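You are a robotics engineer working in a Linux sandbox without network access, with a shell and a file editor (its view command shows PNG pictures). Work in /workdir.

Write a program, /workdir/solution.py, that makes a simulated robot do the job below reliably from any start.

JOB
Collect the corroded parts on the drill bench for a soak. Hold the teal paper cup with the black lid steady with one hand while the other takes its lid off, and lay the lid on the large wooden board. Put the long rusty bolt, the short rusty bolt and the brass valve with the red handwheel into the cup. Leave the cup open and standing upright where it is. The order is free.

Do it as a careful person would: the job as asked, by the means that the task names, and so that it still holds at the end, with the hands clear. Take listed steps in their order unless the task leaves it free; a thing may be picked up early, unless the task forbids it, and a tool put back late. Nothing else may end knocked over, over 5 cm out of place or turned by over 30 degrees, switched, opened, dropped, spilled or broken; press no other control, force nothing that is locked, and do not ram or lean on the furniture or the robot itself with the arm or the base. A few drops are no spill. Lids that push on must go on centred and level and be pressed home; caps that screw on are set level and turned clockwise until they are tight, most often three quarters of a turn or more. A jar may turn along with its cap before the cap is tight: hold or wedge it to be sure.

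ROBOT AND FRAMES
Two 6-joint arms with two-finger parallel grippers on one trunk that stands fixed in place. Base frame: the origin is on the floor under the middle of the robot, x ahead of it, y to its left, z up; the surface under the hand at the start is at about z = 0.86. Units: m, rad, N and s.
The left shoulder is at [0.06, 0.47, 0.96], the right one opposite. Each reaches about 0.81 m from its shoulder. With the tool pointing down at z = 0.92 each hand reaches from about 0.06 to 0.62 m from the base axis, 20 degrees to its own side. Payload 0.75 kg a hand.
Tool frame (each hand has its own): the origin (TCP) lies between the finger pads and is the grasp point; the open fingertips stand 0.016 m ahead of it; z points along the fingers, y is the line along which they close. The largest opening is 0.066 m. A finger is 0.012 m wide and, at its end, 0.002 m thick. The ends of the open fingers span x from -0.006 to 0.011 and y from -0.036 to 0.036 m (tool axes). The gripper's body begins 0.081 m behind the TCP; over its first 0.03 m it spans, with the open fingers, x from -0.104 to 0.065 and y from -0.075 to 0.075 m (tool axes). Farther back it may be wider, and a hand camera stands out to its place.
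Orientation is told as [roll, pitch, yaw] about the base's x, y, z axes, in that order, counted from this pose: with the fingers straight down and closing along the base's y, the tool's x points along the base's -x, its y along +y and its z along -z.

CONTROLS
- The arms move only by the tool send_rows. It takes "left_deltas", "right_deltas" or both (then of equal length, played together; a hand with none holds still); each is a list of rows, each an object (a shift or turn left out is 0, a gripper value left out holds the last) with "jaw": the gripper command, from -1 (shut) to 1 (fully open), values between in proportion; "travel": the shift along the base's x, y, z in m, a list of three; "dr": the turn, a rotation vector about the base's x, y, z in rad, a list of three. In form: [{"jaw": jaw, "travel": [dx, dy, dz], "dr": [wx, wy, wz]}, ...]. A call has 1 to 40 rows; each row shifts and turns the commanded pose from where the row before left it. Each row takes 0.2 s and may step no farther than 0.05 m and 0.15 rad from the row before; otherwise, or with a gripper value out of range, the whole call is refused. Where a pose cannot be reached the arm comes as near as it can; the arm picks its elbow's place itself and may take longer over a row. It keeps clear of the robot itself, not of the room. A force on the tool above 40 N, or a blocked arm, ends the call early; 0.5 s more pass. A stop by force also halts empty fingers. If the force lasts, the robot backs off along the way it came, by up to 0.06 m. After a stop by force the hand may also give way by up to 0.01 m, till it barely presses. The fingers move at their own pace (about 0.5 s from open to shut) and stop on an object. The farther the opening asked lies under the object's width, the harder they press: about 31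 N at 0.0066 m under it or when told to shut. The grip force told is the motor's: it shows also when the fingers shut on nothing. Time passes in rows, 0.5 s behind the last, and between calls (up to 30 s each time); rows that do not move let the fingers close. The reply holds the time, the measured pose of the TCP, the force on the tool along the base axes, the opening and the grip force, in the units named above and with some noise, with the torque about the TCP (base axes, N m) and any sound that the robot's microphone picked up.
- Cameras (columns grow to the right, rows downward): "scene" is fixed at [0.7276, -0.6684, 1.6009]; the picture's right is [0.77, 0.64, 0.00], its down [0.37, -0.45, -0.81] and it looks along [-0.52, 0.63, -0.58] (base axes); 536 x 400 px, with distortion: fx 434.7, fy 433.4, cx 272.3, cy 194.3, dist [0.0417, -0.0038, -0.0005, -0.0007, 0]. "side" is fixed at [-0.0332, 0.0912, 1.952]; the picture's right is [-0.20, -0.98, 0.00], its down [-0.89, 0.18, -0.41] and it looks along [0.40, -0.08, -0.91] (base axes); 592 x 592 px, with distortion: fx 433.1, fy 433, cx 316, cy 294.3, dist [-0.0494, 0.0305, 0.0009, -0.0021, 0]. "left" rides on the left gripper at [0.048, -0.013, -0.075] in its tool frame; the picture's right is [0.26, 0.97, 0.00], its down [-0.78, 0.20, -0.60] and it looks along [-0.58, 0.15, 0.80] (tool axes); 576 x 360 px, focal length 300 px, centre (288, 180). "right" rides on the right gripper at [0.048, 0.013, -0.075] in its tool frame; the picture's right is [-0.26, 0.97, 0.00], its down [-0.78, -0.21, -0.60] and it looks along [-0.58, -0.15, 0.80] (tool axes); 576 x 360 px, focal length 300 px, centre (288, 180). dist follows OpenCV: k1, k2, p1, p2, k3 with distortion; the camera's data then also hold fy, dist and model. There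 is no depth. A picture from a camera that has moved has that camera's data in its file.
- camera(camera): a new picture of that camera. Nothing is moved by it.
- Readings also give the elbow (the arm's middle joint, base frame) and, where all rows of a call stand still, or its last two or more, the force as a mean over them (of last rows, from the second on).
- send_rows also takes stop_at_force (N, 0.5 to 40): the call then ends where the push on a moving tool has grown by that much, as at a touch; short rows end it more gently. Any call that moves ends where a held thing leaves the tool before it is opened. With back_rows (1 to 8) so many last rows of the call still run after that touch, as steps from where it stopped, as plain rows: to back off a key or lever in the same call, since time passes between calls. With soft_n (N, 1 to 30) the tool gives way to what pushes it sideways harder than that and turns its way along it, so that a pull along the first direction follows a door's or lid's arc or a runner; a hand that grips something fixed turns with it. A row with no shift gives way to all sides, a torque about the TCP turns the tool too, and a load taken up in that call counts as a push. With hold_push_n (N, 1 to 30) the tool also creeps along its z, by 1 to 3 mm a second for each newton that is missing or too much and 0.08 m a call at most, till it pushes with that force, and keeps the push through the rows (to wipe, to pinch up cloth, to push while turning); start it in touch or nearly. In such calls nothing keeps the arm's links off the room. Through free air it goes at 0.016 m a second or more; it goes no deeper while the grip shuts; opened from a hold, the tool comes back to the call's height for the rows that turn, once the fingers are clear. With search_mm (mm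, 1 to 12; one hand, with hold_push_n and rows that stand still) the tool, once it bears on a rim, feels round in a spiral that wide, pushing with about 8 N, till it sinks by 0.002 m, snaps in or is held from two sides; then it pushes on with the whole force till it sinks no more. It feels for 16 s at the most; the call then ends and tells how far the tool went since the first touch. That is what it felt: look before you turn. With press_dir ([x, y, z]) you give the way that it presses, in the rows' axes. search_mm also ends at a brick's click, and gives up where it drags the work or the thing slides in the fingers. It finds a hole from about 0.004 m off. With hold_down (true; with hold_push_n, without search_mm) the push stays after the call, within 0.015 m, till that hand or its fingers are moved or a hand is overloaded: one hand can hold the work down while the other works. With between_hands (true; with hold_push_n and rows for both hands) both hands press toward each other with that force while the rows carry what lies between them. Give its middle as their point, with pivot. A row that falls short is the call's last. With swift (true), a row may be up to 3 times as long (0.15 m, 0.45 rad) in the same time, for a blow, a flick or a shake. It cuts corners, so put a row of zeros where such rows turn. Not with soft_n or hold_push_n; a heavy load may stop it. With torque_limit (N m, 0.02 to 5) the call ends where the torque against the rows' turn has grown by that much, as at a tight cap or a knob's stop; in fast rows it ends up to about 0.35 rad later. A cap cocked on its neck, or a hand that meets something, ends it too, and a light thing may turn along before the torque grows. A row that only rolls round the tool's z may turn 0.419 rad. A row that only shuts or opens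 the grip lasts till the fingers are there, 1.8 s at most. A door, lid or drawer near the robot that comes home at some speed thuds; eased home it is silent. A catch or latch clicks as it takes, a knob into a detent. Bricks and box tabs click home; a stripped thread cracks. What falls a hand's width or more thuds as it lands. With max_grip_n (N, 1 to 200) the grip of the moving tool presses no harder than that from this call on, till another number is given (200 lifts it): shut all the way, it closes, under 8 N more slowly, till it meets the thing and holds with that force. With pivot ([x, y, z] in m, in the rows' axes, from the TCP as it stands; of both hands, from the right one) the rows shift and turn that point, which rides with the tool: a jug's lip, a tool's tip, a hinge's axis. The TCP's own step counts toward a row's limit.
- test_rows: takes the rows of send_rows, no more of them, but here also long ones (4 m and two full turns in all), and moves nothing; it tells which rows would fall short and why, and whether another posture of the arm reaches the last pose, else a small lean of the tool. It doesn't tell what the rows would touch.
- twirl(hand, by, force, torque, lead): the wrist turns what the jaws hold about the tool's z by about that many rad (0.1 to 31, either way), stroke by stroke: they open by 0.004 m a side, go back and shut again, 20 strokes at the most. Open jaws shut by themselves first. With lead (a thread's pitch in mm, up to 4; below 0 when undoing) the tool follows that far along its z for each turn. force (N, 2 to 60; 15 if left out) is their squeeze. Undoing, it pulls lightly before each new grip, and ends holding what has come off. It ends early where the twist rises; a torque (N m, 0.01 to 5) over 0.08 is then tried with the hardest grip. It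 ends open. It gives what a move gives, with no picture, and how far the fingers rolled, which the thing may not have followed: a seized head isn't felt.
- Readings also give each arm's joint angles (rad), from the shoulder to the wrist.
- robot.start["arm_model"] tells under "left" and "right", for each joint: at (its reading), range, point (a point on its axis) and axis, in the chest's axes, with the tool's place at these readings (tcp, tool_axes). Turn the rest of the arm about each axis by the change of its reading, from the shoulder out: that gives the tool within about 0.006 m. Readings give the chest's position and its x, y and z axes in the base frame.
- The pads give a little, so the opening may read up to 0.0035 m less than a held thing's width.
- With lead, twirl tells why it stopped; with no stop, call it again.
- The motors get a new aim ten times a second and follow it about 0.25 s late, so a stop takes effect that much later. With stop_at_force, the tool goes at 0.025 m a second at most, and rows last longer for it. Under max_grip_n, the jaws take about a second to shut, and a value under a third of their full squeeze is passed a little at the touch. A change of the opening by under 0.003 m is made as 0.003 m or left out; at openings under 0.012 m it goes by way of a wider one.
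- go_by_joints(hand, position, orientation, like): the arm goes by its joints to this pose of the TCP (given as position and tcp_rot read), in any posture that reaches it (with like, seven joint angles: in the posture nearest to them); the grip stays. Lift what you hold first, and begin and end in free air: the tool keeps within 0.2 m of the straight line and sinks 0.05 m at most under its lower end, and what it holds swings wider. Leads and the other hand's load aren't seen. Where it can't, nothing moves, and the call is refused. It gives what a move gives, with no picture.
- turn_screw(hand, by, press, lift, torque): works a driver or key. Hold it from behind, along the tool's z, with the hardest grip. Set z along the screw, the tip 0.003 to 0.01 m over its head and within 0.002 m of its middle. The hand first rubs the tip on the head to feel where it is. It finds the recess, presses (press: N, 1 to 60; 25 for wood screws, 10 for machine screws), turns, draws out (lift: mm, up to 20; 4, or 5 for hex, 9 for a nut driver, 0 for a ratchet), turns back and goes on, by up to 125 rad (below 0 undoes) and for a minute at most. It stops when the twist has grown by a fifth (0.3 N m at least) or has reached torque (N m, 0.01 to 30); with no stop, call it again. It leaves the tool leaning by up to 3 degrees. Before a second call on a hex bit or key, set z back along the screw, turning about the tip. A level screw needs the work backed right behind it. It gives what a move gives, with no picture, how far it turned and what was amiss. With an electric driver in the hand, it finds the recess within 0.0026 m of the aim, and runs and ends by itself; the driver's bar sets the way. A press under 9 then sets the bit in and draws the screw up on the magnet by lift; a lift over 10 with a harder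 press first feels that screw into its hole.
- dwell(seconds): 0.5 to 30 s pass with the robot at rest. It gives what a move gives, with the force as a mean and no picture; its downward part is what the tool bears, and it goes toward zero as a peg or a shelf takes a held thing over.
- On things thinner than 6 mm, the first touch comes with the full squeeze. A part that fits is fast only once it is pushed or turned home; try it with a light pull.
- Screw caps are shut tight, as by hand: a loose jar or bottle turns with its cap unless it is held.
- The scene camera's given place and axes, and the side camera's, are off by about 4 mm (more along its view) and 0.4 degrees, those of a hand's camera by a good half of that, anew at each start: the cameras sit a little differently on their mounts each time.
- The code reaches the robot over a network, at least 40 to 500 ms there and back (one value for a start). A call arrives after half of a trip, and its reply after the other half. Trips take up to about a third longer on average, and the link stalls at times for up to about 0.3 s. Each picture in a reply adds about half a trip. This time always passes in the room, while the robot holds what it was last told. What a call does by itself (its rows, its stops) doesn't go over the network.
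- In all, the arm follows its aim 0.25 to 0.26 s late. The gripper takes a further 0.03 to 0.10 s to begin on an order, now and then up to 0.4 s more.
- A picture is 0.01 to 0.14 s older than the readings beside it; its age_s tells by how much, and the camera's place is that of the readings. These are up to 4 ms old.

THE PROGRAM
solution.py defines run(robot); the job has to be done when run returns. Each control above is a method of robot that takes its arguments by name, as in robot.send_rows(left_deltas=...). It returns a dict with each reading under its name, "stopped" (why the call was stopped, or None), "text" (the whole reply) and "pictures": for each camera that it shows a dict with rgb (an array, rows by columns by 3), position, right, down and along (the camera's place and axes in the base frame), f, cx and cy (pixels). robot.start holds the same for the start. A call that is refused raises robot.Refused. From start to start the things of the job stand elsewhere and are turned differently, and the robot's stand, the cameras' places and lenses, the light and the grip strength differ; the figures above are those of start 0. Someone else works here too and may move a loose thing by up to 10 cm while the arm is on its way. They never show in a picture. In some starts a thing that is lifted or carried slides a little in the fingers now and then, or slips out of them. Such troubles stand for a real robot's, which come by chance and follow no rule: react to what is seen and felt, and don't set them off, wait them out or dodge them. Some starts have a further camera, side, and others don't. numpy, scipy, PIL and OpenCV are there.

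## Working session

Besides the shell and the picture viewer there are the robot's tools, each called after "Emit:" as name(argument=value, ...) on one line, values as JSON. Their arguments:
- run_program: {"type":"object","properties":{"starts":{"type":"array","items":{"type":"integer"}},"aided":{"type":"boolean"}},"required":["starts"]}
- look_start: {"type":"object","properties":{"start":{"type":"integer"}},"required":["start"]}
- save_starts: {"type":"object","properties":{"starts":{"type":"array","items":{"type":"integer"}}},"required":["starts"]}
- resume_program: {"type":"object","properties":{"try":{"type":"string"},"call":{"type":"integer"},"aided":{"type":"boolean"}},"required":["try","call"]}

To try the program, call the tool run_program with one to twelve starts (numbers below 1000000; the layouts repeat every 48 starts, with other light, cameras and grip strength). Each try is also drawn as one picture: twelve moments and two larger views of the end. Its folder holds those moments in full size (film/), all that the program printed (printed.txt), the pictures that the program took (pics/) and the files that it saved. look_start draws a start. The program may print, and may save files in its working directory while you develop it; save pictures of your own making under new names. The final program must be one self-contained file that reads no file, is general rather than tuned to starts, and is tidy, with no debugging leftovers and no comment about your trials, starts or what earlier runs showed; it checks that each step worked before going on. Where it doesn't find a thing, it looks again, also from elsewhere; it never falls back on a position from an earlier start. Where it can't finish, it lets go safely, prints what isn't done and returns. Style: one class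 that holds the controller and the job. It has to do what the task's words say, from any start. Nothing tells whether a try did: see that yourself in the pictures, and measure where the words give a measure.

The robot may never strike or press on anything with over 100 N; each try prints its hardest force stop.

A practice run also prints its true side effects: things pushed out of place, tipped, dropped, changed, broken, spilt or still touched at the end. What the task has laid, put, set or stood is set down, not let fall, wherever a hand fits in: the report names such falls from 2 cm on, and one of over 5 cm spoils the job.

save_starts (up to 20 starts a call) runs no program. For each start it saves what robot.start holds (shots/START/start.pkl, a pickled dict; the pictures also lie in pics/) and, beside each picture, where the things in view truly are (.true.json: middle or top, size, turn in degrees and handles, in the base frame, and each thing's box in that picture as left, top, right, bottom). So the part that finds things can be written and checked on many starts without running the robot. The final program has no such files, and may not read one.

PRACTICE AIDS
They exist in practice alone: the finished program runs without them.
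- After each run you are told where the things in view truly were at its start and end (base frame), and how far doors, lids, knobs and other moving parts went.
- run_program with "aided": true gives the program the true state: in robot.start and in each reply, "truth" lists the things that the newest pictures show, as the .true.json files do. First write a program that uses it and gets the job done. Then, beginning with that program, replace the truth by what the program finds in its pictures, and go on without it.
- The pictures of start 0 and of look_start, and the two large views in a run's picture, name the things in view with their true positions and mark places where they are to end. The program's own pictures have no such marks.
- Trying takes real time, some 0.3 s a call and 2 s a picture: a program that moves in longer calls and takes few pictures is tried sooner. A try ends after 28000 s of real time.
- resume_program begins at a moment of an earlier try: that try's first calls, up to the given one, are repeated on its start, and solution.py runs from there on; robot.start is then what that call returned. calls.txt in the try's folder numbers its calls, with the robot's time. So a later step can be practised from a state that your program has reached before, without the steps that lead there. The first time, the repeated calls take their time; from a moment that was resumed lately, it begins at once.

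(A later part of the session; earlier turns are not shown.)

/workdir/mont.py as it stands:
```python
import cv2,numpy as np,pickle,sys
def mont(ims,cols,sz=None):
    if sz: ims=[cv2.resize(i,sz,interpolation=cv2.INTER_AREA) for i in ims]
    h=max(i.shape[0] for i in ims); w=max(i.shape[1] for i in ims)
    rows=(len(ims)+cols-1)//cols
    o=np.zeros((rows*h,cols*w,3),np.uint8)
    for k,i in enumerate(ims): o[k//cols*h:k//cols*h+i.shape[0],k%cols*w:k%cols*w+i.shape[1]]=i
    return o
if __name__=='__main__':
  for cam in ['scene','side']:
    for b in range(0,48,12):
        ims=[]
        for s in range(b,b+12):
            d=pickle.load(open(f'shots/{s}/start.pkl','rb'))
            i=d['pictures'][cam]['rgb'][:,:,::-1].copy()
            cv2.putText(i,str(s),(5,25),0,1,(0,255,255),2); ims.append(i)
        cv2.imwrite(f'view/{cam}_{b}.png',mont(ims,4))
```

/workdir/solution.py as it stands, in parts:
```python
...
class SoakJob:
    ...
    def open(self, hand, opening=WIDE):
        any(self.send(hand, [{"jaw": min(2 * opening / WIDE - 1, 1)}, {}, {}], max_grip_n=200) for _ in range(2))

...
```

Emit:
run_program(starts=[1042,1043,1044,1045,1046,1047,1048,1049,1050,1051,1052,1053])

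```text
start 1042: the program ran to its end; ended at 424 s after 266 calls; force stops 0; side effects: none; picture: runs/077_start1042/film.png
truly, at the start (base frame, m): paper coffee cup middle [0.353, 0.181, 0.941], turned 110.0 degrees; long rusty bolt middle [0.387, -0.06, 0.868], turned 29.0 degrees; short rusty bolt middle [0.306, -0.181, 0.868], turned 152.0 degrees; tarnished brass valve middle [0.347, -0.27, 0.888], turned -59.0 degrees; drill vise screw middle [0.403, 0.505, 1.07], turned to -0.0 degrees (shut 0.0, open 2520.0); drill vise jaw middle [0.48, 0.505, 1.069], slid to -0.0 (shut 0.0, open 0.028); drill press chuck middle [0.535, 0.505, 1.212], turned to 0.0 degrees (shut 0.0, open 360.0); drill press table middle [0.54, 0.505, 1.041], slid to 0.06 (shut 0.0, open 0.08); cup lid middle [0.353, 0.181, 1.032], turned 110.0 degrees; drill press feed lever middle [0.57, 0.419, 1.33], turned to -0.0 degrees (shut 0.0, open 160.0); pine block middle [0.5, -0.409, 0.875], turned 0.0 degrees; table crank middle [0.67, 0.433, 1.068], turned to -0.0 degrees (shut -2160.0, open 720.0)
truly, at the end (base frame, m): paper coffee cup middle [0.357, 0.174, 0.941], turned 105.0 degrees; long rusty bolt middle [0.369, 0.161, 0.92], turned 67.0 degrees; short rusty bolt middle [0.34, 0.174, 0.905], turned 71.0 degrees; tarnished brass valve middle [0.358, 0.176, 0.91], turned -113.0 degrees; drill press table middle [0.54, 0.505, 1.041], slid to 0.06 (shut 0.0, open 0.08); drill press feed lever middle [0.57, 0.419, 1.33], turned to -0.0 degrees (shut 0.0, open 160.0); pine block middle [0.5, -0.409, 0.875], turned 0.0 degrees
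truly, parts that move: drill vise screw turns from 0 (shut) to 2520 (open) degrees: -0 at the start, -0 to -0 on the way, -0 at the end; drill vise jaw slides from 0 (shut) to 28 (open) mm: -0 at the start, -0 to -0 on the way, -0 at the end; drill press chuck turns from 0 (shut) to 360 (open) degrees: 0 at the start, 0 to 0 on the way, 0 at the end; drill press table slides from 0 (shut) to 80 (open) mm: 60 at the start, 60 to 60 on the way, 60 at the end; drill press feed lever turns from 0 (shut) to 160 (open) degrees: -0 at the start, -0 to -0 on the way, -0 at the end; table crank turns from -2160 (shut) to 720 (open) degrees: -0 at the start, -0 to -0 on the way, -0 at the end; belt cover turns from 0 (shut) to 100 (open) degrees: -0 at the start, -0 to -0 on the way, -0 at the end; drill press switch turns from 0 (shut) to 50 (open) degrees: -0 at the start, -0 to -0 on the way, -0 at the end
The job is done.

start 1043: the program ran to its end; ended at 453 s after 272 calls; force stops 0; side effects: none; picture: runs/077_start1043/film.png
truly, at the start (base frame, m): paper coffee cup middle [0.389, 0.121, 0.941], turned 108.0 degrees; long rusty bolt middle [0.505, -0.006, 0.868], turned -33.0 degrees; short rusty bolt middle [0.402, -0.003, 0.868], turned 0.0 degrees; tarnished brass valve middle [0.388, -0.206, 0.888], turned 34.0 degrees; drill vise screw middle [0.453, 0.355, 1.07], turned to -0.0 degrees (shut 0.0, open 2520.0); drill vise jaw middle [0.53, 0.355, 1.069], slid to -0.0 (shut 0.0, open 0.028); drill press switch middle [0.52, 0.355, 1.331], turned to -0.0 degrees (shut 0.0, open 50.0); drill press chuck middle [0.585, 0.355, 1.212], turned to 0.0 degrees (shut 0.0, open 360.0); drill press table middle [0.59, 0.355, 1.041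], slid to 0.06 (shut 0.0, open 0.08); drill press quill middle [0.585, 0.355, 1.303], slid to -0.0 (shut 0.0, open 0.07); cup lid middle [0.389, 0.121, 1.032], turned 108.0 degrees; pine block middle [0.55, -0.373, 0.875], turned 0.0 degrees; drill press feed lever middle [0.62, 0.269, 1.33], turned to -0.0 degrees (shut 0.0, open 160.0)
truly, at the end (base frame, m): paper coffee cup middle [0.395, 0.12, 0.941], turned 106.0 degrees; long rusty bolt middle [0.411, 0.113, 0.92], turned 94.0 degrees; short rusty bolt middle [0.376, 0.121, 0.905], turned 56.0 degrees; tarnished brass valve middle [0.395, 0.123, 0.91], turned -87.0 degrees; drill vise screw middle [0.453, 0.355, 1.07], turned to -0.0 degrees (shut 0.0, open 2520.0); drill press switch middle [0.52, 0.355, 1.331], turned to -0.0 degrees (shut 0.0, open 50.0); drill vise jaw middle [0.53, 0.355, 1.069], slid to -0.0 (shut 0.0, open 0.028); drill press chuck middle [0.585, 0.355, 1.212], turned to 0.0 degrees (shut 0.0, open 360.0); drill press quill middle [0.585, 0.355, 1.303], slid to -0.0 (shut 0.0, open 0.07); drill press table middle [0.59, 0.355, 1.041], slid to 0.06 (shut 0.0, open 0.08)
truly, parts that move: drill vise screw turns from 0 (shut) to 2520 (open) degrees: -0 at the start, -0 to -0 on the way, -0 at the end; drill vise jaw slides from 0 (shut) to 28 (open) mm: -0 at the start, -0 to -0 on the way, -0 at the end; drill press switch turns from 0 (shut) to 50 (open) degrees: -0 at the start, -0 to -0 on the way, -0 at the end; drill press chuck turns from 0 (shut) to 360 (open) degrees: 0 at the start, 0 to 0 on the way, 0 at the end; drill press table slides from 0 (shut) to 80 (open) mm: 60 at the start, 60 to 60 on the way, 60 at the end; drill press quill slides from 0 (shut) to 70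 (open) mm: -0 at the start, -0 to -0 on the way, -0 at the end; drill press feed lever turns from 0 (shut) to 160 (open) degrees: -0 at the start, -0 to -0 on the way, -0 at the end; table crank turns from -2160 (shut) to 720 (open) degrees: -0 at the start, -0 to -0 on the way, -0 at the end
The job is done.

start 1044: the program ran to its end; ended at 634 s after 383 calls; force stops 0; side effects: none; picture: runs/077_start1044/film.png
truly, at the start (base frame, m): paper coffee cup middle [0.438, 0.166, 0.941], turned 171.0 degrees; long rusty bolt middle [0.432, 0.028, 0.868], turned -62.0 degrees; short rusty bolt middle [0.398, -0.085, 0.868], turned -62.0 degrees; tarnished brass valve middle [0.458, -0.222, 0.888], turned 34.0 degrees; drill vise screw middle [0.503, 0.505, 1.07], turned to -0.0 degrees (shut 0.0, open 2520.0); drill vise jaw middle [0.58, 0.505, 1.069], slid to -0.0 (shut 0.0, open 0.028); cup lid middle [0.438, 0.166, 1.032], turned 171.0 degrees; drill press table middle [0.64, 0.505, 1.041], slid to 0.06 (shut 0.0, open 0.08)
truly, at the end (base frame, m): paper coffee cup middle [0.44, 0.165, 0.941], turned 173.0 degrees; long rusty bolt middle [0.426, 0.175, 0.92], turned -171.0 degrees; short rusty bolt middle [0.457, 0.17, 0.905], turned -168.0 degrees; tarnished brass valve middle [0.44, 0.162, 0.91], turned -97.0 degrees; drill vise screw middle [0.503, 0.505, 1.07], turned to -0.0 degrees (shut 0.0, open 2520.0)
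truly, parts that move: drill vise screw turns from 0 (shut) to 2520 (open) degrees: -0 at the start, -0 to -0 on the way, -0 at the end; drill vise jaw slides from 0 (shut) to 28 (open) mm: -0 at the start, -0 to -0 on the way, -0 at the end; drill press table slides from 0 (shut) to 80 (open) mm: 60 at the start, 60 to 60 on the way, 60 at the end; table crank turns from -2160 (shut) to 720 (open) degrees: -0 at the start, -0 to -0 on the way, -0 at the end; drill press chuck turns from 0 (shut) to 360 (open) degrees: 0 at the start, 0 to 0 on the way, 0 at the end
The job is done.

start 1045: the program ran to its end; ended at 575 s after 396 calls; force stops 0; side effects: none; picture: runs/077_start1045/film.png
truly, at the start (base frame, m): paper coffee cup middle [0.433, 0.378, 0.941], turned -97.0 degrees; long rusty bolt middle [0.32, 0.274, 0.868], turned 96.0 degrees; short rusty bolt middle [0.464, 0.155, 0.868], turned 19.0 degrees; tarnished brass valve middle [0.41, 0.034, 0.888], turned 48.0 degrees; cup lid middle [0.433, 0.378, 1.032], turned -97.0 degrees; drill vise screw middle [0.403, 0.555, 1.07], turned to -0.0 degrees (shut 0.0, open 2520.0); drill press switch middle [0.47, 0.555, 1.331], turned to -0.0 degrees (shut 0.0, open 50.0); drill vise jaw middle [0.48, 0.555, 1.069], slid to -0.0 (shut 0.0, open 0.028); drill press chuck middle [0.535, 0.555, 1.212], turned to 0.0 degrees (shut 0.0, open 360.0); drill press feed lever middle [0.57, 0.469, 1.33], turned to -0.0 degrees (shut 0.0, open 160.0); drill press quill middle [0.535, 0.555, 1.303], slid to -0.0 (shut 0.0, open 0.07); drill press table middle [0.54, 0.555, 1.041], slid to 0.06 (shut 0.0, open 0.08)
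truly, at the end (base frame, m): paper coffee cup middle [0.439, 0.377, 0.941], turned -88.0 degrees; long rusty bolt middle [0.455, 0.385, 0.92], turned 127.0 degrees; short rusty bolt middle [0.427, 0.364, 0.905], turned 136.0 degrees; tarnished brass valve middle [0.437, 0.379, 0.911], turned -49.0 degrees; drill vise screw middle [0.403, 0.555, 1.07], turned to -0.0 degrees (shut 0.0, open 2520.0); drill press switch middle [0.47, 0.555, 1.331], turned to -0.0 degrees (shut 0.0, open 50.0); drill vise jaw middle [0.48, 0.555, 1.069], slid to -0.0 (shut 0.0, open 0.028); drill press chuck middle [0.535, 0.555, 1.212], turned to 0.0 degrees (shut 0.0, open 360.0); drill press quill middle [0.535, 0.555, 1.303], slid to -0.0 (shut 0.0, open 0.07); drill press table middle [0.54, 0.555, 1.041], slid to 0.06 (shut 0.0, open 0.08); drill press feed lever middle [0.57, 0.469, 1.33], turned to -0.0 degrees (shut 0.0, open 160.0)
truly, parts that move: drill vise screw turns from 0 (shut) to 2520 (open) degrees: -0 at the start, -0 to -0 on the way, -0 at the end; drill press switch turns from 0 (shut) to 50 (open) degrees: -0 at the start, -0 to -0 on the way, -0 at the end; drill vise jaw slides from 0 (shut) to 28 (open) mm: -0 at the start, -0 to -0 on the way, -0 at the end; drill press chuck turns from 0 (shut) to 360 (open) degrees: 0 at the start, 0 to 0 on the way, 0 at the end; drill press feed lever turns from 0 (shut) to 160 (open) degrees: -0 at the start, -0 to -0 on the way, -0 at the end; drill press quill slides from 0 (shut) to 70 (open) mm: -0 at the start, -0 to -0 on the way, -0 at the end; drill press table slides from 0 (shut) to 80 (open) mm: 60 at the start, 60 to 60 on the way, 60 at the end; table crank turns from -2160 (shut) to 720 (open) degrees: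 -0 at the start, -0 to -0 on the way, -0 at the end
The job is done.

start 1046: the program ran to its end; ended at 429 s after 251 calls; force stops 0; side effects: none; picture: runs/077_start1046/film.png
truly, at the start (base frame, m): paper coffee cup middle [0.296, 0.085, 0.941], turned -160.0 degrees; long rusty bolt middle [0.289, -0.073, 0.868], turned 154.0 degrees; short rusty bolt middle [0.405, -0.149, 0.868], turned -123.0 degrees; tarnished brass valve middle [0.564, -0.204, 0.888], turned 31.0 degrees; drill vise screw middle [0.403, 0.505, 1.07], turned to -0.0 degrees (shut 0.0, open 2520.0); drill vise jaw middle [0.48, 0.505, 1.069], slid to -0.0 (shut 0.0, open 0.028); drill press chuck middle [0.535, 0.505, 1.212], turned to 0.0 degrees (shut 0.0, open 360.0); drill press switch middle [0.47, 0.505, 1.331], turned to -0.0 degrees (shut 0.0, open 50.0); drill press table middle [0.54, 0.505, 1.041], slid to 0.06 (shut 0.0, open 0.08); drill press quill middle [0.535, 0.505, 1.303], slid to -0.0 (shut 0.0, open 0.07); drill press feed lever middle [0.57, 0.419, 1.33], turned to -0.0 degrees (shut 0.0, open 160.0); table crank middle [0.67, 0.433, 1.068], turned to -0.0 degrees (shut -2160.0, open 720.0); pine block middle [0.545, -0.35, 0.875], turned 0.0 degrees; cup lid middle [0.296, 0.085, 1.032], turned -160.0 degrees
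truly, at the end (base frame, m): paper coffee cup middle [0.298, 0.084, 0.941], turned -158.0 degrees; long rusty bolt middle [0.313, 0.076, 0.92], turned 119.0 degrees; short rusty bolt middle [0.283, 0.076, 0.905], turned 103.0 degrees; tarnished brass valve middle [0.298, 0.087, 0.91], turned -93.0 degrees; drill vise screw middle [0.403, 0.505, 1.07], turned to -0.0 degrees (shut 0.0, open 2520.0); drill press switch middle [0.47, 0.505, 1.331], turned to -0.0 degrees (shut 0.0, open 50.0); drill vise jaw middle [0.48, 0.505, 1.069], slid to -0.0 (shut 0.0, open 0.028); drill press chuck middle [0.535, 0.505, 1.212], turned to 0.0 degrees (shut 0.0, open 360.0); drill press quill middle [0.535, 0.505, 1.303], slid to -0.0 (shut 0.0, open 0.07); drill press table middle [0.54, 0.505, 1.041], slid to 0.06 (shut 0.0, open 0.08); drill press feed lever middle [0.57, 0.419, 1.33], turned to -0.0 degrees (shut 0.0, open 160.0)
truly, parts that move: drill vise screw turns from 0 (shut) to 2520 (open) degrees: -0 at the start, -0 to -0 on the way, -0 at the end; drill vise jaw slides from 0 (shut) to 28 (open) mm: -0 at the start, -0 to -0 on the way, -0 at the end; drill press chuck turns from 0 (shut) to 360 (open) degrees: 0 at the start, 0 to 0 on the way, 0 at the end; drill press switch turns from 0 (shut) to 50 (open) degrees: -0 at the start, -0 to -0 on the way, -0 at the end; drill press table slides from 0 (shut) to 80 (open) mm: 60 at the start, 60 to 60 on the way, 60 at the end; drill press quill slides from 0 (shut) to 70 (open) mm: -0 at the start, -0 to -0 on the way, -0 at the end; drill press feed lever turns from 0 (shut) to 160 (open) degrees: -0 at the start, -0 to -0 on the way, -0 at the end; table crank turns from -2160 (shut) to 720 (open) degrees: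 -0 at the start, -0 to -0 on the way, -0 at the end
The job is done.

start 1047: the program ran to its end; ended at 534 s after 354 calls; force stops 1, the hardest at 40 N; side effects: none; picture: runs/077_start1047/film.png
truly, at the start (base frame, m): paper coffee cup middle [0.438, 0.352, 0.941], turned -137.0 degrees; long rusty bolt middle [0.46, 0.087, 0.868], turned 32.0 degrees; short rusty bolt middle [0.347, 0.004, 0.868], turned -102.0 degrees; tarnished brass valve middle [0.417, -0.181, 0.888], turned 85.0 degrees; cup lid middle [0.438, 0.352, 1.032], turned -137.0 degrees; drill vise screw middle [0.453, 0.505, 1.07], turned to -0.0 degrees (shut 0.0, open 2520.0); drill press switch middle [0.52, 0.505, 1.331], turned to -0.0 degrees (shut 0.0, open 50.0); drill vise jaw middle [0.53, 0.505, 1.069], slid to -0.0 (shut 0.0, open 0.028); drill press chuck middle [0.585, 0.505, 1.212], turned to 0.0 degrees (shut 0.0, open 360.0); drill press feed lever middle [0.62, 0.419, 1.33], turned to -0.0 degrees (shut 0.0, open 160.0); drill press table middle [0.59, 0.505, 1.041], slid to 0.06 (shut 0.0, open 0.08)
truly, at the end (base frame, m): paper coffee cup middle [0.45, 0.348, 0.941], turned -139.0 degrees; long rusty bolt middle [0.464, 0.335, 0.919], turned 56.0 degrees; short rusty bolt middle [0.433, 0.345, 0.905], turned 117.0 degrees; tarnished brass valve middle [0.451, 0.351, 0.916], turned -105.0 degrees; drill vise screw middle [0.453, 0.505, 1.07], turned to -0.0 degrees (shut 0.0, open 2520.0); drill press switch middle [0.52, 0.505, 1.331], turned to -0.0 degrees (shut 0.0, open 50.0); drill vise jaw middle [0.53, 0.505, 1.069], slid to -0.0 (shut 0.0, open 0.028); drill press chuck middle [0.585, 0.505, 1.212], turned to 0.0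 degrees (shut 0.0, open 360.0); drill press table middle [0.59, 0.505, 1.041], slid to 0.06 (shut 0.0, open 0.08); drill press feed lever middle [0.62, 0.419, 1.33], turned to -0.0 degrees (shut 0.0, open 160.0)
truly, parts that move: drill vise screw turns from 0 (shut) to 2520 (open) degrees: -0 at the start, -0 to -0 on the way, -0 at the end; drill press switch turns from 0 (shut) to 50 (open) degrees: -0 at the start, -0 to -0 on the way, -0 at the end; drill vise jaw slides from 0 (shut) to 28 (open) mm: -0 at the start, -0 to -0 on the way, -0 at the end; drill press chuck turns from 0 (shut) to 360 (open) degrees: 0 at the start, 0 to 0 on the way, 0 at the end; drill press feed lever turns from 0 (shut) to 160 (open) degrees: -0 at the start, -0 to -0 on the way, -0 at the end; drill press table slides from 0 (shut) to 80 (open) mm: 60 at the start, 60 to 60 on the way, 60 at the end; table crank turns from -2160 (shut) to 720 (open) degrees: -0 at the start, -0 to -0 on the way, -0 at the end
The job is done.

start 1048: the program ran to its end; ended at 376 s after 274 calls; force stops 0; side effects: none; picture: runs/077_start1048/film.png
truly, at the start (base frame, m): paper coffee cup middle [0.419, 0.065, 0.941], turned -58.0 degrees; long rusty bolt middle [0.397, -0.105, 0.868], turned -142.0 degrees; short rusty bolt middle [0.5, -0.224, 0.868], turned -161.0 degrees; tarnished brass valve middle [0.353, -0.293, 0.888], turned -142.0 degrees; drill vise screw middle [0.453, 0.505, 1.07], turned to -0.0 degrees (shut 0.0, open 2520.0); drill vise jaw middle [0.53, 0.505, 1.069], slid to -0.0 (shut 0.0, open 0.028); drill press chuck middle [0.585, 0.505, 1.212], turned to 0.0 degrees (shut 0.0, open 360.0); drill press table middle [0.59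, 0.505, 1.041], slid to 0.06 (shut 0.0, open 0.08); cup lid middle [0.419, 0.065, 1.032], turned -58.0 degrees; drill press feed lever middle [0.62, 0.419, 1.33], turned to -0.0 degrees (shut 0.0, open 160.0); table crank middle [0.72, 0.433, 1.068], turned to -0.0 degrees (shut -2160.0, open 720.0)
truly, at the end (base frame, m): paper coffee cup middle [0.42, 0.064, 0.941], turned -59.0 degrees; long rusty bolt middle [0.435, 0.071, 0.92], turned 154.0 degrees; short rusty bolt middle [0.422, 0.05, 0.905], turned 136.0 degrees; tarnished brass valve middle [0.418, 0.066, 0.911], turned 134.0 degrees; drill vise screw middle [0.453, 0.505, 1.07], turned to -0.0 degrees (shut 0.0, open 2520.0); drill vise jaw middle [0.53, 0.505, 1.069], slid to -0.0 (shut 0.0, open 0.028); drill press chuck middle [0.585, 0.505, 1.212], turned to 0.0 degrees (shut 0.0, open 360.0); drill press table middle [0.59, 0.505, 1.041], slid to 0.06 (shut 0.0, open 0.08); drill press feed lever middle [0.62, 0.419, 1.33], turned to -0.0 degrees (shut 0.0, open 160.0)
truly, parts that move: drill vise screw turns from 0 (shut) to 2520 (open) degrees: -0 at the start, -0 to -0 on the way, -0 at the end; drill vise jaw slides from 0 (shut) to 28 (open) mm: -0 at the start, -0 to -0 on the way, -0 at the end; drill press chuck turns from 0 (shut) to 360 (open) degrees: 0 at the start, 0 to 0 on the way, 0 at the end; drill press table slides from 0 (shut) to 80 (open) mm: 60 at the start, 60 to 60 on the way, 60 at the end; drill press feed lever turns from 0 (shut) to 160 (open) degrees: -0 at the start, -0 to -0 on the way, -0 at the end; table crank turns from -2160 (shut) to 720 (open) degrees: -0 at the start, -0 to -0 on the way, -0 at the end; belt cover turns from 0 (shut) to 100 (open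) degrees: -0 at the start, -0 to -0 on the way, -0 at the end; drill press quill slides from 0 (shut) to 70 (open) mm: -0 at the start, -0 to -0 on the way, -0 at the end
The job is done.

start 1049: the program ran to its end; ended at 446 s after 297 calls; force stops 0; side effects: none; picture: runs/077_start1049/film.png
truly, at the start (base frame, m): paper coffee cup middle [0.381, 0.168, 0.941], turned 83.0 degrees; long rusty bolt middle [0.502, -0.093, 0.868], turned 82.0 degrees; short rusty bolt middle [0.32, -0.13, 0.868], turned 44.0 degrees; tarnished brass valve middle [0.402, -0.335, 0.888], turned -97.0 degrees; drill vise screw middle [0.403, 0.305, 1.07], turned to -0.0 degrees (shut 0.0, open 2520.0); drill vise jaw middle [0.48, 0.305, 1.069], slid to -0.0 (shut 0.0, open 0.028); drill press chuck middle [0.535, 0.305, 1.212], turned to 0.0 degrees (shut 0.0, open 360.0); drill press switch middle [0.47, 0.305, 1.331], turned to -0.0 degrees (shut 0.0, open 50.0); drill press table middle [0.54, 0.305, 1.041], slid to 0.06 (shut 0.0, open 0.08); drill press quill middle [0.535, 0.305, 1.303], slid to -0.0 (shut 0.0, open 0.07); cup lid middle [0.381, 0.168, 1.032], turned 83.0 degrees; pine block middle [0.5, -0.372, 0.875], turned 0.0 degrees; drill press feed lever middle [0.57, 0.219, 1.33], turned to -0.0 degrees (shut 0.0, open 160.0); table crank middle [0.67, 0.233, 1.068], turned to -0.0 degrees (shut -2160.0, open 720.0)
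truly, at the end (base frame, m): paper coffee cup middle [0.386, 0.166, 0.941], turned 82.0 degrees; long rusty bolt middle [0.399, 0.16, 0.92], turned 5.0 degrees; short rusty bolt middle [0.369, 0.167, 0.905], turned 66.0 degrees; tarnished brass valve middle [0.387, 0.169, 0.91], turned 69.0 degrees; drill vise screw middle [0.403, 0.305, 1.07], turned to -0.0 degrees (shut 0.0, open 2520.0); drill press switch middle [0.47, 0.305, 1.331], turned to -0.0 degrees (shut 0.0, open 50.0); drill vise jaw middle [0.48, 0.305, 1.069], slid to -0.0 (shut 0.0, open 0.028); drill press chuck middle [0.535, 0.305, 1.212], turned to 0.0 degrees (shut 0.0, open 360.0); drill press quill middle [0.535, 0.305, 1.303], slid to -0.0 (shut 0.0, open 0.07); drill press table middle [0.54, 0.305, 1.041], slid to 0.06 (shut 0.0, open 0.08); pine block middle [0.5, -0.372, 0.875], turned 0.0 degrees
truly, parts that move: drill vise screw turns from 0 (shut) to 2520 (open) degrees: -0 at the start, -0 to -0 on the way, -0 at the end; drill vise jaw slides from 0 (shut) to 28 (open) mm: -0 at the start, -0 to -0 on the way, -0 at the end; drill press chuck turns from 0 (shut) to 360 (open) degrees: 0 at the start, 0 to 0 on the way, 0 at the end; drill press switch turns from 0 (shut) to 50 (open) degrees: -0 at the start, -0 to -0 on the way, -0 at the end; drill press table slides from 0 (shut) to 80 (open) mm: 60 at the start, 60 to 60 on the way, 60 at the end; drill press quill slides from 0 (shut) to 70 (open) mm: -0 at the start, -0 to -0 on the way, -0 at the end; drill press feed lever turns from 0 (shut) to 160 (open) degrees: -0 at the start, -0 to -0 on the way, -0 at the end; table crank turns from -2160 (shut) to 720 (open) degrees: -0 at the start, -0 to -0 on the way, -0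 at the end
The job is done.

start 1050: the program ran to its end; ended at 406 s after 279 calls; force stops 0; side effects: none; picture: runs/077_start1050/film.png
truly, at the start (base frame, m): paper coffee cup middle [0.357, 0.129, 0.941], turned -51.0 degrees; long rusty bolt middle [0.338, -0.207, 0.868], turned 5.0 degrees; short rusty bolt middle [0.498, -0.244, 0.868], turned 99.0 degrees; tarnished brass valve middle [0.262, -0.293, 0.888], turned -86.0 degrees; drill vise screw middle [0.403, 0.505, 1.07], turned to -0.0 degrees (shut 0.0, open 2520.0); drill vise jaw middle [0.48, 0.505, 1.069], slid to -0.0 (shut 0.0, open 0.028); drill press chuck middle [0.535, 0.505, 1.212], turned to 0.0 degrees (shut 0.0, open 360.0); drill press table middle [0.54, 0.505, 1.041], slid to 0.06 (shut 0.0, open 0.08); drill press quill middle [0.535, 0.505, 1.303], slid to -0.0 (shut 0.0, open 0.07); drill press feed lever middle [0.57, 0.419, 1.33], turned to -0.0 degrees (shut 0.0, open 160.0); cup lid middle [0.357, 0.129, 1.032], turned -51.0 degrees; table crank middle [0.67, 0.433, 1.068], turned to -0.0 degrees (shut -2160.0, open 720.0)
truly, at the end (base frame, m): paper coffee cup middle [0.359, 0.128, 0.941], turned -53.0 degrees; long rusty bolt middle [0.374, 0.118, 0.92], turned -64.0 degrees; short rusty bolt middle [0.345, 0.117, 0.905], turned -2.0 degrees; tarnished brass valve middle [0.359, 0.131, 0.91], turned 88.0 degrees; drill vise screw middle [0.403, 0.505, 1.07], turned to -0.0 degrees (shut 0.0, open 2520.0); drill vise jaw middle [0.48, 0.505, 1.069], slid to -0.0 (shut 0.0, open 0.028); drill press chuck middle [0.535, 0.505, 1.212], turned to 0.0 degrees (shut 0.0, open 360.0); drill press quill middle [0.535, 0.505, 1.303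], slid to -0.0 (shut 0.0, open 0.07); drill press table middle [0.54, 0.505, 1.041], slid to 0.06 (shut 0.0, open 0.08); drill press feed lever middle [0.57, 0.419, 1.33], turned to -0.0 degrees (shut 0.0, open 160.0); pine block middle [0.5, -0.466, 0.875], turned 0.0 degrees
truly, parts that move: drill vise screw turns from 0 (shut) to 2520 (open) degrees: -0 at the start, -0 to -0 on the way, -0 at the end; drill vise jaw slides from 0 (shut) to 28 (open) mm: -0 at the start, -0 to -0 on the way, -0 at the end; drill press chuck turns from 0 (shut) to 360 (open) degrees: 0 at the start, 0 to 0 on the way, 0 at the end; drill press table slides from 0 (shut) to 80 (open) mm: 60 at the start, 60 to 60 on the way, 60 at the end; drill press quill slides from 0 (shut) to 70 (open) mm: -0 at the start, -0 to -0 on the way, -0 at the end; drill press feed lever turns from 0 (shut) to 160 (open) degrees: -0 at the start, -0 to -0 on the way, -0 at the end; table crank turns from -2160 (shut) to 720 (open) degrees: -0 at the start, -0 to -0 on the way, -0 at the end; spring clamp handle turns from -28 (shut) to 14 (open) degrees: -0.2 at the start, -0.2 to -0.2 on the way, -0.2 at the end
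The job is done.

start 1051: the program ran to its end; ended at 372 s after 265 calls; force stops 0; side effects: none; picture: runs/077_start1051/film.png
truly, at the start (base frame, m): paper coffee cup middle [0.386, 0.099, 0.941], turned -115.0 degrees; long rusty bolt middle [0.376, -0.064, 0.868], turned -72.0 degrees; short rusty bolt middle [0.492, -0.183, 0.868], turned -36.0 degrees; tarnished brass valve middle [0.446, -0.372, 0.888], turned 43.0 degrees; drill vise screw middle [0.453, 0.505, 1.07], turned to -0.0 degrees (shut 0.0, open 2520.0); drill vise jaw middle [0.53, 0.505, 1.069], slid to -0.0 (shut 0.0, open 0.028); drill press chuck middle [0.585, 0.505, 1.212], turned to 0.0 degrees (shut 0.0, open 360.0); drill press table middle [0.59, 0.505, 1.041], slid to 0.06 (shut 0.0, open 0.08); cup lid middle [0.386, 0.099, 1.032], turned -115.0 degrees; drill press feed lever middle [0.62, 0.419, 1.33], turned to -0.0 degrees (shut 0.0, open 160.0); table crank middle [0.72, 0.433, 1.068], turned to -0.0 degrees (shut -2160.0, open 720.0)
truly, at the end (base frame, m): paper coffee cup middle [0.391, 0.093, 0.941], turned -117.0 degrees; long rusty bolt middle [0.404, 0.088, 0.92], turned 78.0 degrees; short rusty bolt middle [0.375, 0.087, 0.905], turned 86.0 degrees; tarnished brass valve middle [0.391, 0.096, 0.911], turned -104.0 degrees; drill vise screw middle [0.453, 0.505, 1.07], turned to -0.0 degrees (shut 0.0, open 2520.0); drill vise jaw middle [0.53, 0.505, 1.069], slid to -0.0 (shut 0.0, open 0.028); drill press table middle [0.59, 0.505, 1.041], slid to 0.06 (shut 0.0, open 0.08); drill press feed lever middle [0.62, 0.419, 1.33], turned to -0.0 degrees (shut 0.0, open 160.0)
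truly, parts that move: drill vise screw turns from 0 (shut) to 2520 (open) degrees: -0 at the start, -0 to -0 on the way, -0 at the end; drill vise jaw slides from 0 (shut) to 28 (open) mm: -0 at the start, -0 to -0 on the way, -0 at the end; drill press chuck turns from 0 (shut) to 360 (open) degrees: 0 at the start, 0 to 0 on the way, 0 at the end; drill press table slides from 0 (shut) to 80 (open) mm: 60 at the start, 60 to 60 on the way, 60 at the end; drill press feed lever turns from 0 (shut) to 160 (open) degrees: -0 at the start, -0 to -0 on the way, -0 at the end; table crank turns from -2160 (shut) to 720 (open) degrees: -0 at the start, -0 to -0 on the way, -0 at the end; belt cover turns from 0 (shut) to 100 (open) degrees: -0 at the start, -0 to -0 on the way, -0 at the end; drill press quill slides from 0 (shut) to 70 (open) mm: -0 at the start, -0 to -0 on the way, -0 at the end
The job is done.

start 1052: the program ran to its end; ended at 521 s after 379 calls; force stops 0; side effects: none; picture: runs/077_start1052/film.png
truly, at the start (base frame, m): paper coffee cup middle [0.394, 0.248, 0.941], turned 157.0 degrees; long rusty bolt middle [0.354, 0.123, 0.868], turned 130.0 degrees; short rusty bolt middle [0.393, -0.089, 0.868], turned -95.0 degrees; tarnished brass valve middle [0.393, -0.246, 0.888], turned -138.0 degrees; cup lid middle [0.394, 0.248, 1.032], turned 157.0 degrees; drill vise screw middle [0.403, 0.405, 1.07], turned to -0.0 degrees (shut 0.0, open 2520.0); drill press switch middle [0.47, 0.405, 1.331], turned to -0.0 degrees (shut 0.0, open 50.0); drill vise jaw middle [0.48, 0.405, 1.069], slid to -0.0 (shut 0.0, open 0.028); drill press chuck middle [0.535, 0.405, 1.212], turned to 0.0 degrees (shut 0.0,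 open 360.0); drill press feed lever middle [0.57, 0.319, 1.33], turned to -0.0 degrees (shut 0.0, open 160.0); drill press quill middle [0.535, 0.405, 1.303], slid to -0.0 (shut 0.0, open 0.07); drill press table middle [0.54, 0.405, 1.041], slid to 0.06 (shut 0.0, open 0.08); pine block middle [0.5, -0.313, 0.875], turned 0.0 degrees; table crank middle [0.67, 0.333, 1.068], turned to -0.0 degrees (shut -2160.0, open 720.0)
truly, at the end (base frame, m): paper coffee cup middle [0.398, 0.248, 0.941], turned 164.0 degrees; long rusty bolt middle [0.418, 0.241, 0.92], turned -140.0 degrees; short rusty bolt middle [0.381, 0.247, 0.905], turned 82.0 degrees; tarnished brass valve middle [0.398, 0.252, 0.91], turned 74.0 degrees; drill vise screw middle [0.403, 0.405, 1.07], turned to -0.0 degrees (shut 0.0, open 2520.0); drill press switch middle [0.47, 0.405, 1.331], turned to -0.0 degrees (shut 0.0, open 50.0); drill vise jaw middle [0.48, 0.405, 1.069], slid to -0.0 (shut 0.0, open 0.028); drill press chuck middle [0.535, 0.405, 1.212], turned to 0.0 degrees (shut 0.0, open 360.0); drill press quill middle [0.535, 0.405, 1.303], slid to -0.0 (shut 0.0, open 0.07); drill press table middle [0.54, 0.405, 1.041], slid to 0.06 (shut 0.0, open 0.08); drill press feed lever middle [0.57, 0.319, 1.33], turned to -0.0 degrees (shut 0.0, open 160.0)
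truly, parts that move: drill vise screw turns from 0 (shut) to 2520 (open) degrees: -0 at the start, -0 to -0 on the way, -0 at the end; drill press switch turns from 0 (shut) to 50 (open) degrees: -0 at the start, -0 to -0 on the way, -0 at the end; drill vise jaw slides from 0 (shut) to 28 (open) mm: -0 at the start, -0 to -0 on the way, -0 at the end; drill press chuck turns from 0 (shut) to 360 (open) degrees: 0 at the start, 0 to 0 on the way, 0 at the end; drill press feed lever turns from 0 (shut) to 160 (open) degrees: -0 at the start, -0 to -0 on the way, -0 at the end; drill press quill slides from 0 (shut) to 70 (open) mm: -0 at the start, -0 to -0 on the way, -0 at the end; drill press table slides from 0 (shut) to 80 (open) mm: 60 at the start, 60 to 60 on the way, 60 at the end; table crank turns from -2160 (shut) to 720 (open) degrees: -0 at the start, -0 to -0 on the way, -0 at the end
The job is done.

start 1053: the program ran to its end; ended at 421 s after 290 calls; force stops 0; side effects: none; picture: runs/077_start1053/film.png
truly, at the start (base frame, m): paper coffee cup middle [0.352, 0.028, 0.941], turned -80.0 degrees; long rusty bolt middle [0.307, -0.158, 0.868], turned -20.0 degrees; short rusty bolt middle [0.265, -0.351, 0.868], turned -81.0 degrees; tarnished brass valve middle [0.431, -0.271, 0.888], turned -84.0 degrees; drill vise screw middle [0.403, 0.505, 1.07], turned to -0.0 degrees (shut 0.0, open 2520.0); drill vise jaw middle [0.48, 0.505, 1.069], slid to -0.0 (shut 0.0, open 0.028); drill press chuck middle [0.535, 0.505, 1.212], turned to 0.0 degrees (shut 0.0, open 360.0); drill press table middle [0.54, 0.505, 1.041], slid to 0.06 (shut 0.0, open 0.08); drill press feed lever middle [0.57, 0.419, 1.33],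 turned to -0.0 degrees (shut 0.0, open 160.0); cup lid middle [0.352, 0.028, 1.032], turned -80.0 degrees; table crank middle [0.67, 0.433, 1.068], turned to -0.0 degrees (shut -2160.0, open 720.0)
truly, at the end (base frame, m): paper coffee cup middle [0.353, 0.022, 0.941], turned -82.0 degrees; long rusty bolt middle [0.369, 0.017, 0.92], turned 95.0 degrees; short rusty bolt middle [0.337, 0.017, 0.905], turned 85.0 degrees; tarnished brass valve middle [0.353, 0.026, 0.91], turned -94.0 degrees; drill vise screw middle [0.403, 0.505, 1.07], turned to -0.0 degrees (shut 0.0, open 2520.0); drill vise jaw middle [0.48, 0.505, 1.069], slid to -0.0 (shut 0.0, open 0.028); drill press chuck middle [0.535, 0.505, 1.212], turned to 0.0 degrees (shut 0.0, open 360.0); drill press table middle [0.54, 0.505, 1.041], slid to 0.06 (shut 0.0, open 0.08); drill press feed lever middle [0.57, 0.419, 1.33], turned to -0.0 degrees (shut 0.0, open 160.0); pine block middle [0.5, -0.518, 0.875], turned 0.0 degrees
truly, parts that move: drill vise screw turns from 0 (shut) to 2520 (open) degrees: -0 at the start, -0 to -0 on the way, -0 at the end; drill vise jaw slides from 0 (shut) to 28 (open) mm: -0 at the start, -0 to -0 on the way, -0 at the end; drill press chuck turns from 0 (shut) to 360 (open) degrees: 0 at the start, 0 to 0 on the way, 0 at the end; drill press table slides from 0 (shut) to 80 (open) mm: 60 at the start, 60 to 60 on the way, 60 at the end; drill press feed lever turns from 0 (shut) to 160 (open) degrees: -0 at the start, -0 to -0 on the way, -0 at the end; table crank turns from -2160 (shut) to 720 (open) degrees: -0 at the start, -0 to -0 on the way, -0 at the end
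The job is done.
```

```bash
cd /workdir && ls runs/077_start1047 runs/077_start1047/film | head -30 && python - <<'E'
import cv2,glob
from mont import mont
ims=[]
for d in sorted(glob.glob('runs/077_*')):
    f=sorted(glob.glob(d+'/film/11_*.png'))[0]; im=cv2.resize(cv2.imread(f),(480,360),interpolation=cv2.INTER_AREA)
    cv2.putText(im,d[-4:],(5,350),0,.8,(0,255,255),2); ims.append(im)
cv2.imwrite('view/c.png',mont(ims,4))
E
sed -n '1,4p' runs/077_start1047/calls.txt | cut -c1-200; grep -nE "stop|thud|snap" runs/077_*/calls.txt | cut -c1-190 | head -30
```

```text
runs/077_start1047:
calls.txt
film
film.png
pics
printed.txt
solution.py

runs/077_start1047/film:
00_0s.png
01_24s.png
02_51s.png
03_83s.png
04_108s.png
05_142s.png
06_180s.png
07_219s.png
08_260s.png
09_361s.png
10_448s.png
11_534s.png
1 2.8 s go_by_joints
2 4.1 s go_by_joints
3 5.4 s go_by_joints
4 6.6 s dwell
```

View /workdir/view/c.png

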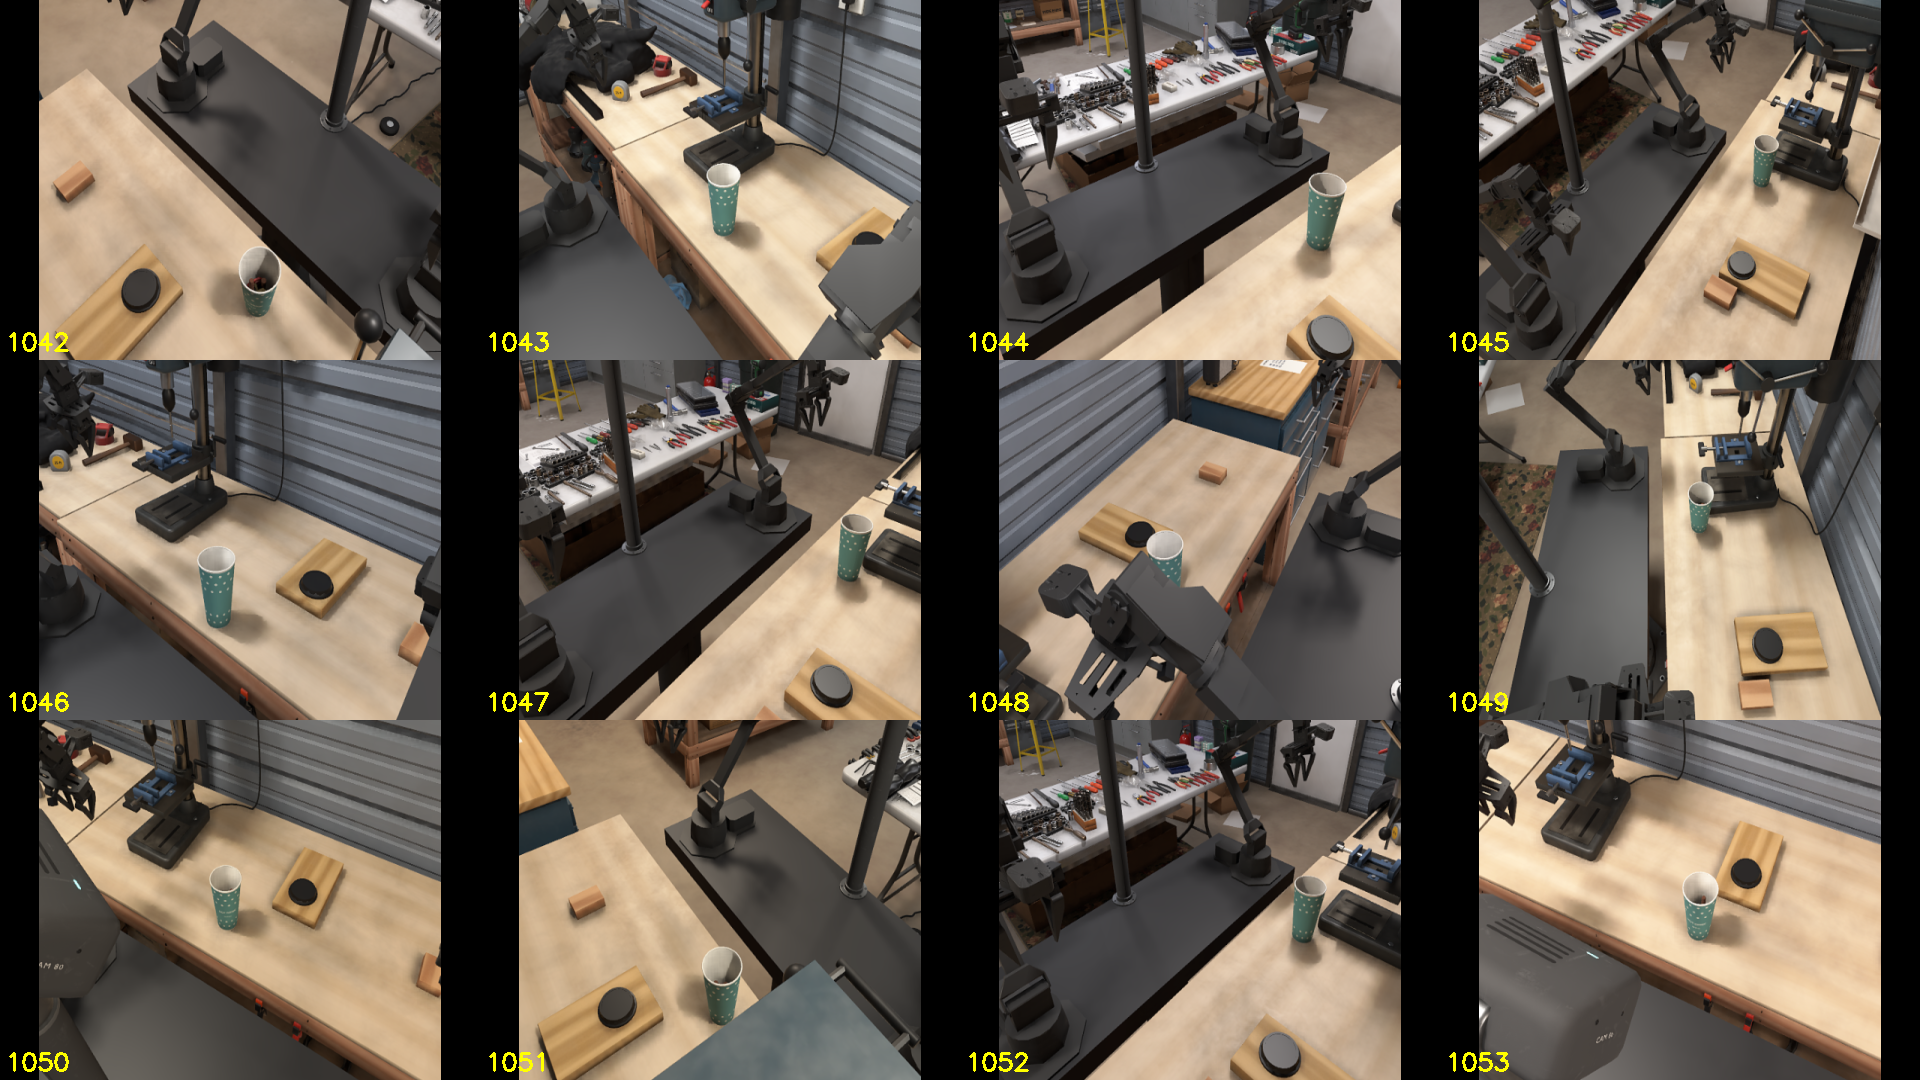

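```bash
cd /workdir && cmp final_v2.py solution.py && echo same && python3 -c "import ast;ast.parse(open('solution.py').read());print('parses')" && wc -l solution.py && grep -nE "open\(|pickle|np\.load|imread|imwrite|truth|\.save\(" solution.py | head
```

```text
same
parses
1901 solution.py
1149:    def open(self, hand, opening=WIDE):
1333:    def cup_is_open(self):
1359:            self.open("left")
1402:        self.open("left")
1410:        self.open("left")
1477:        self.open("right")
1489:            self.open("right", opening)
1491:                self.open("right", max(opening - 0.008, 0.024))
1513:        self.open("right")
1541:            self.open("right")
```

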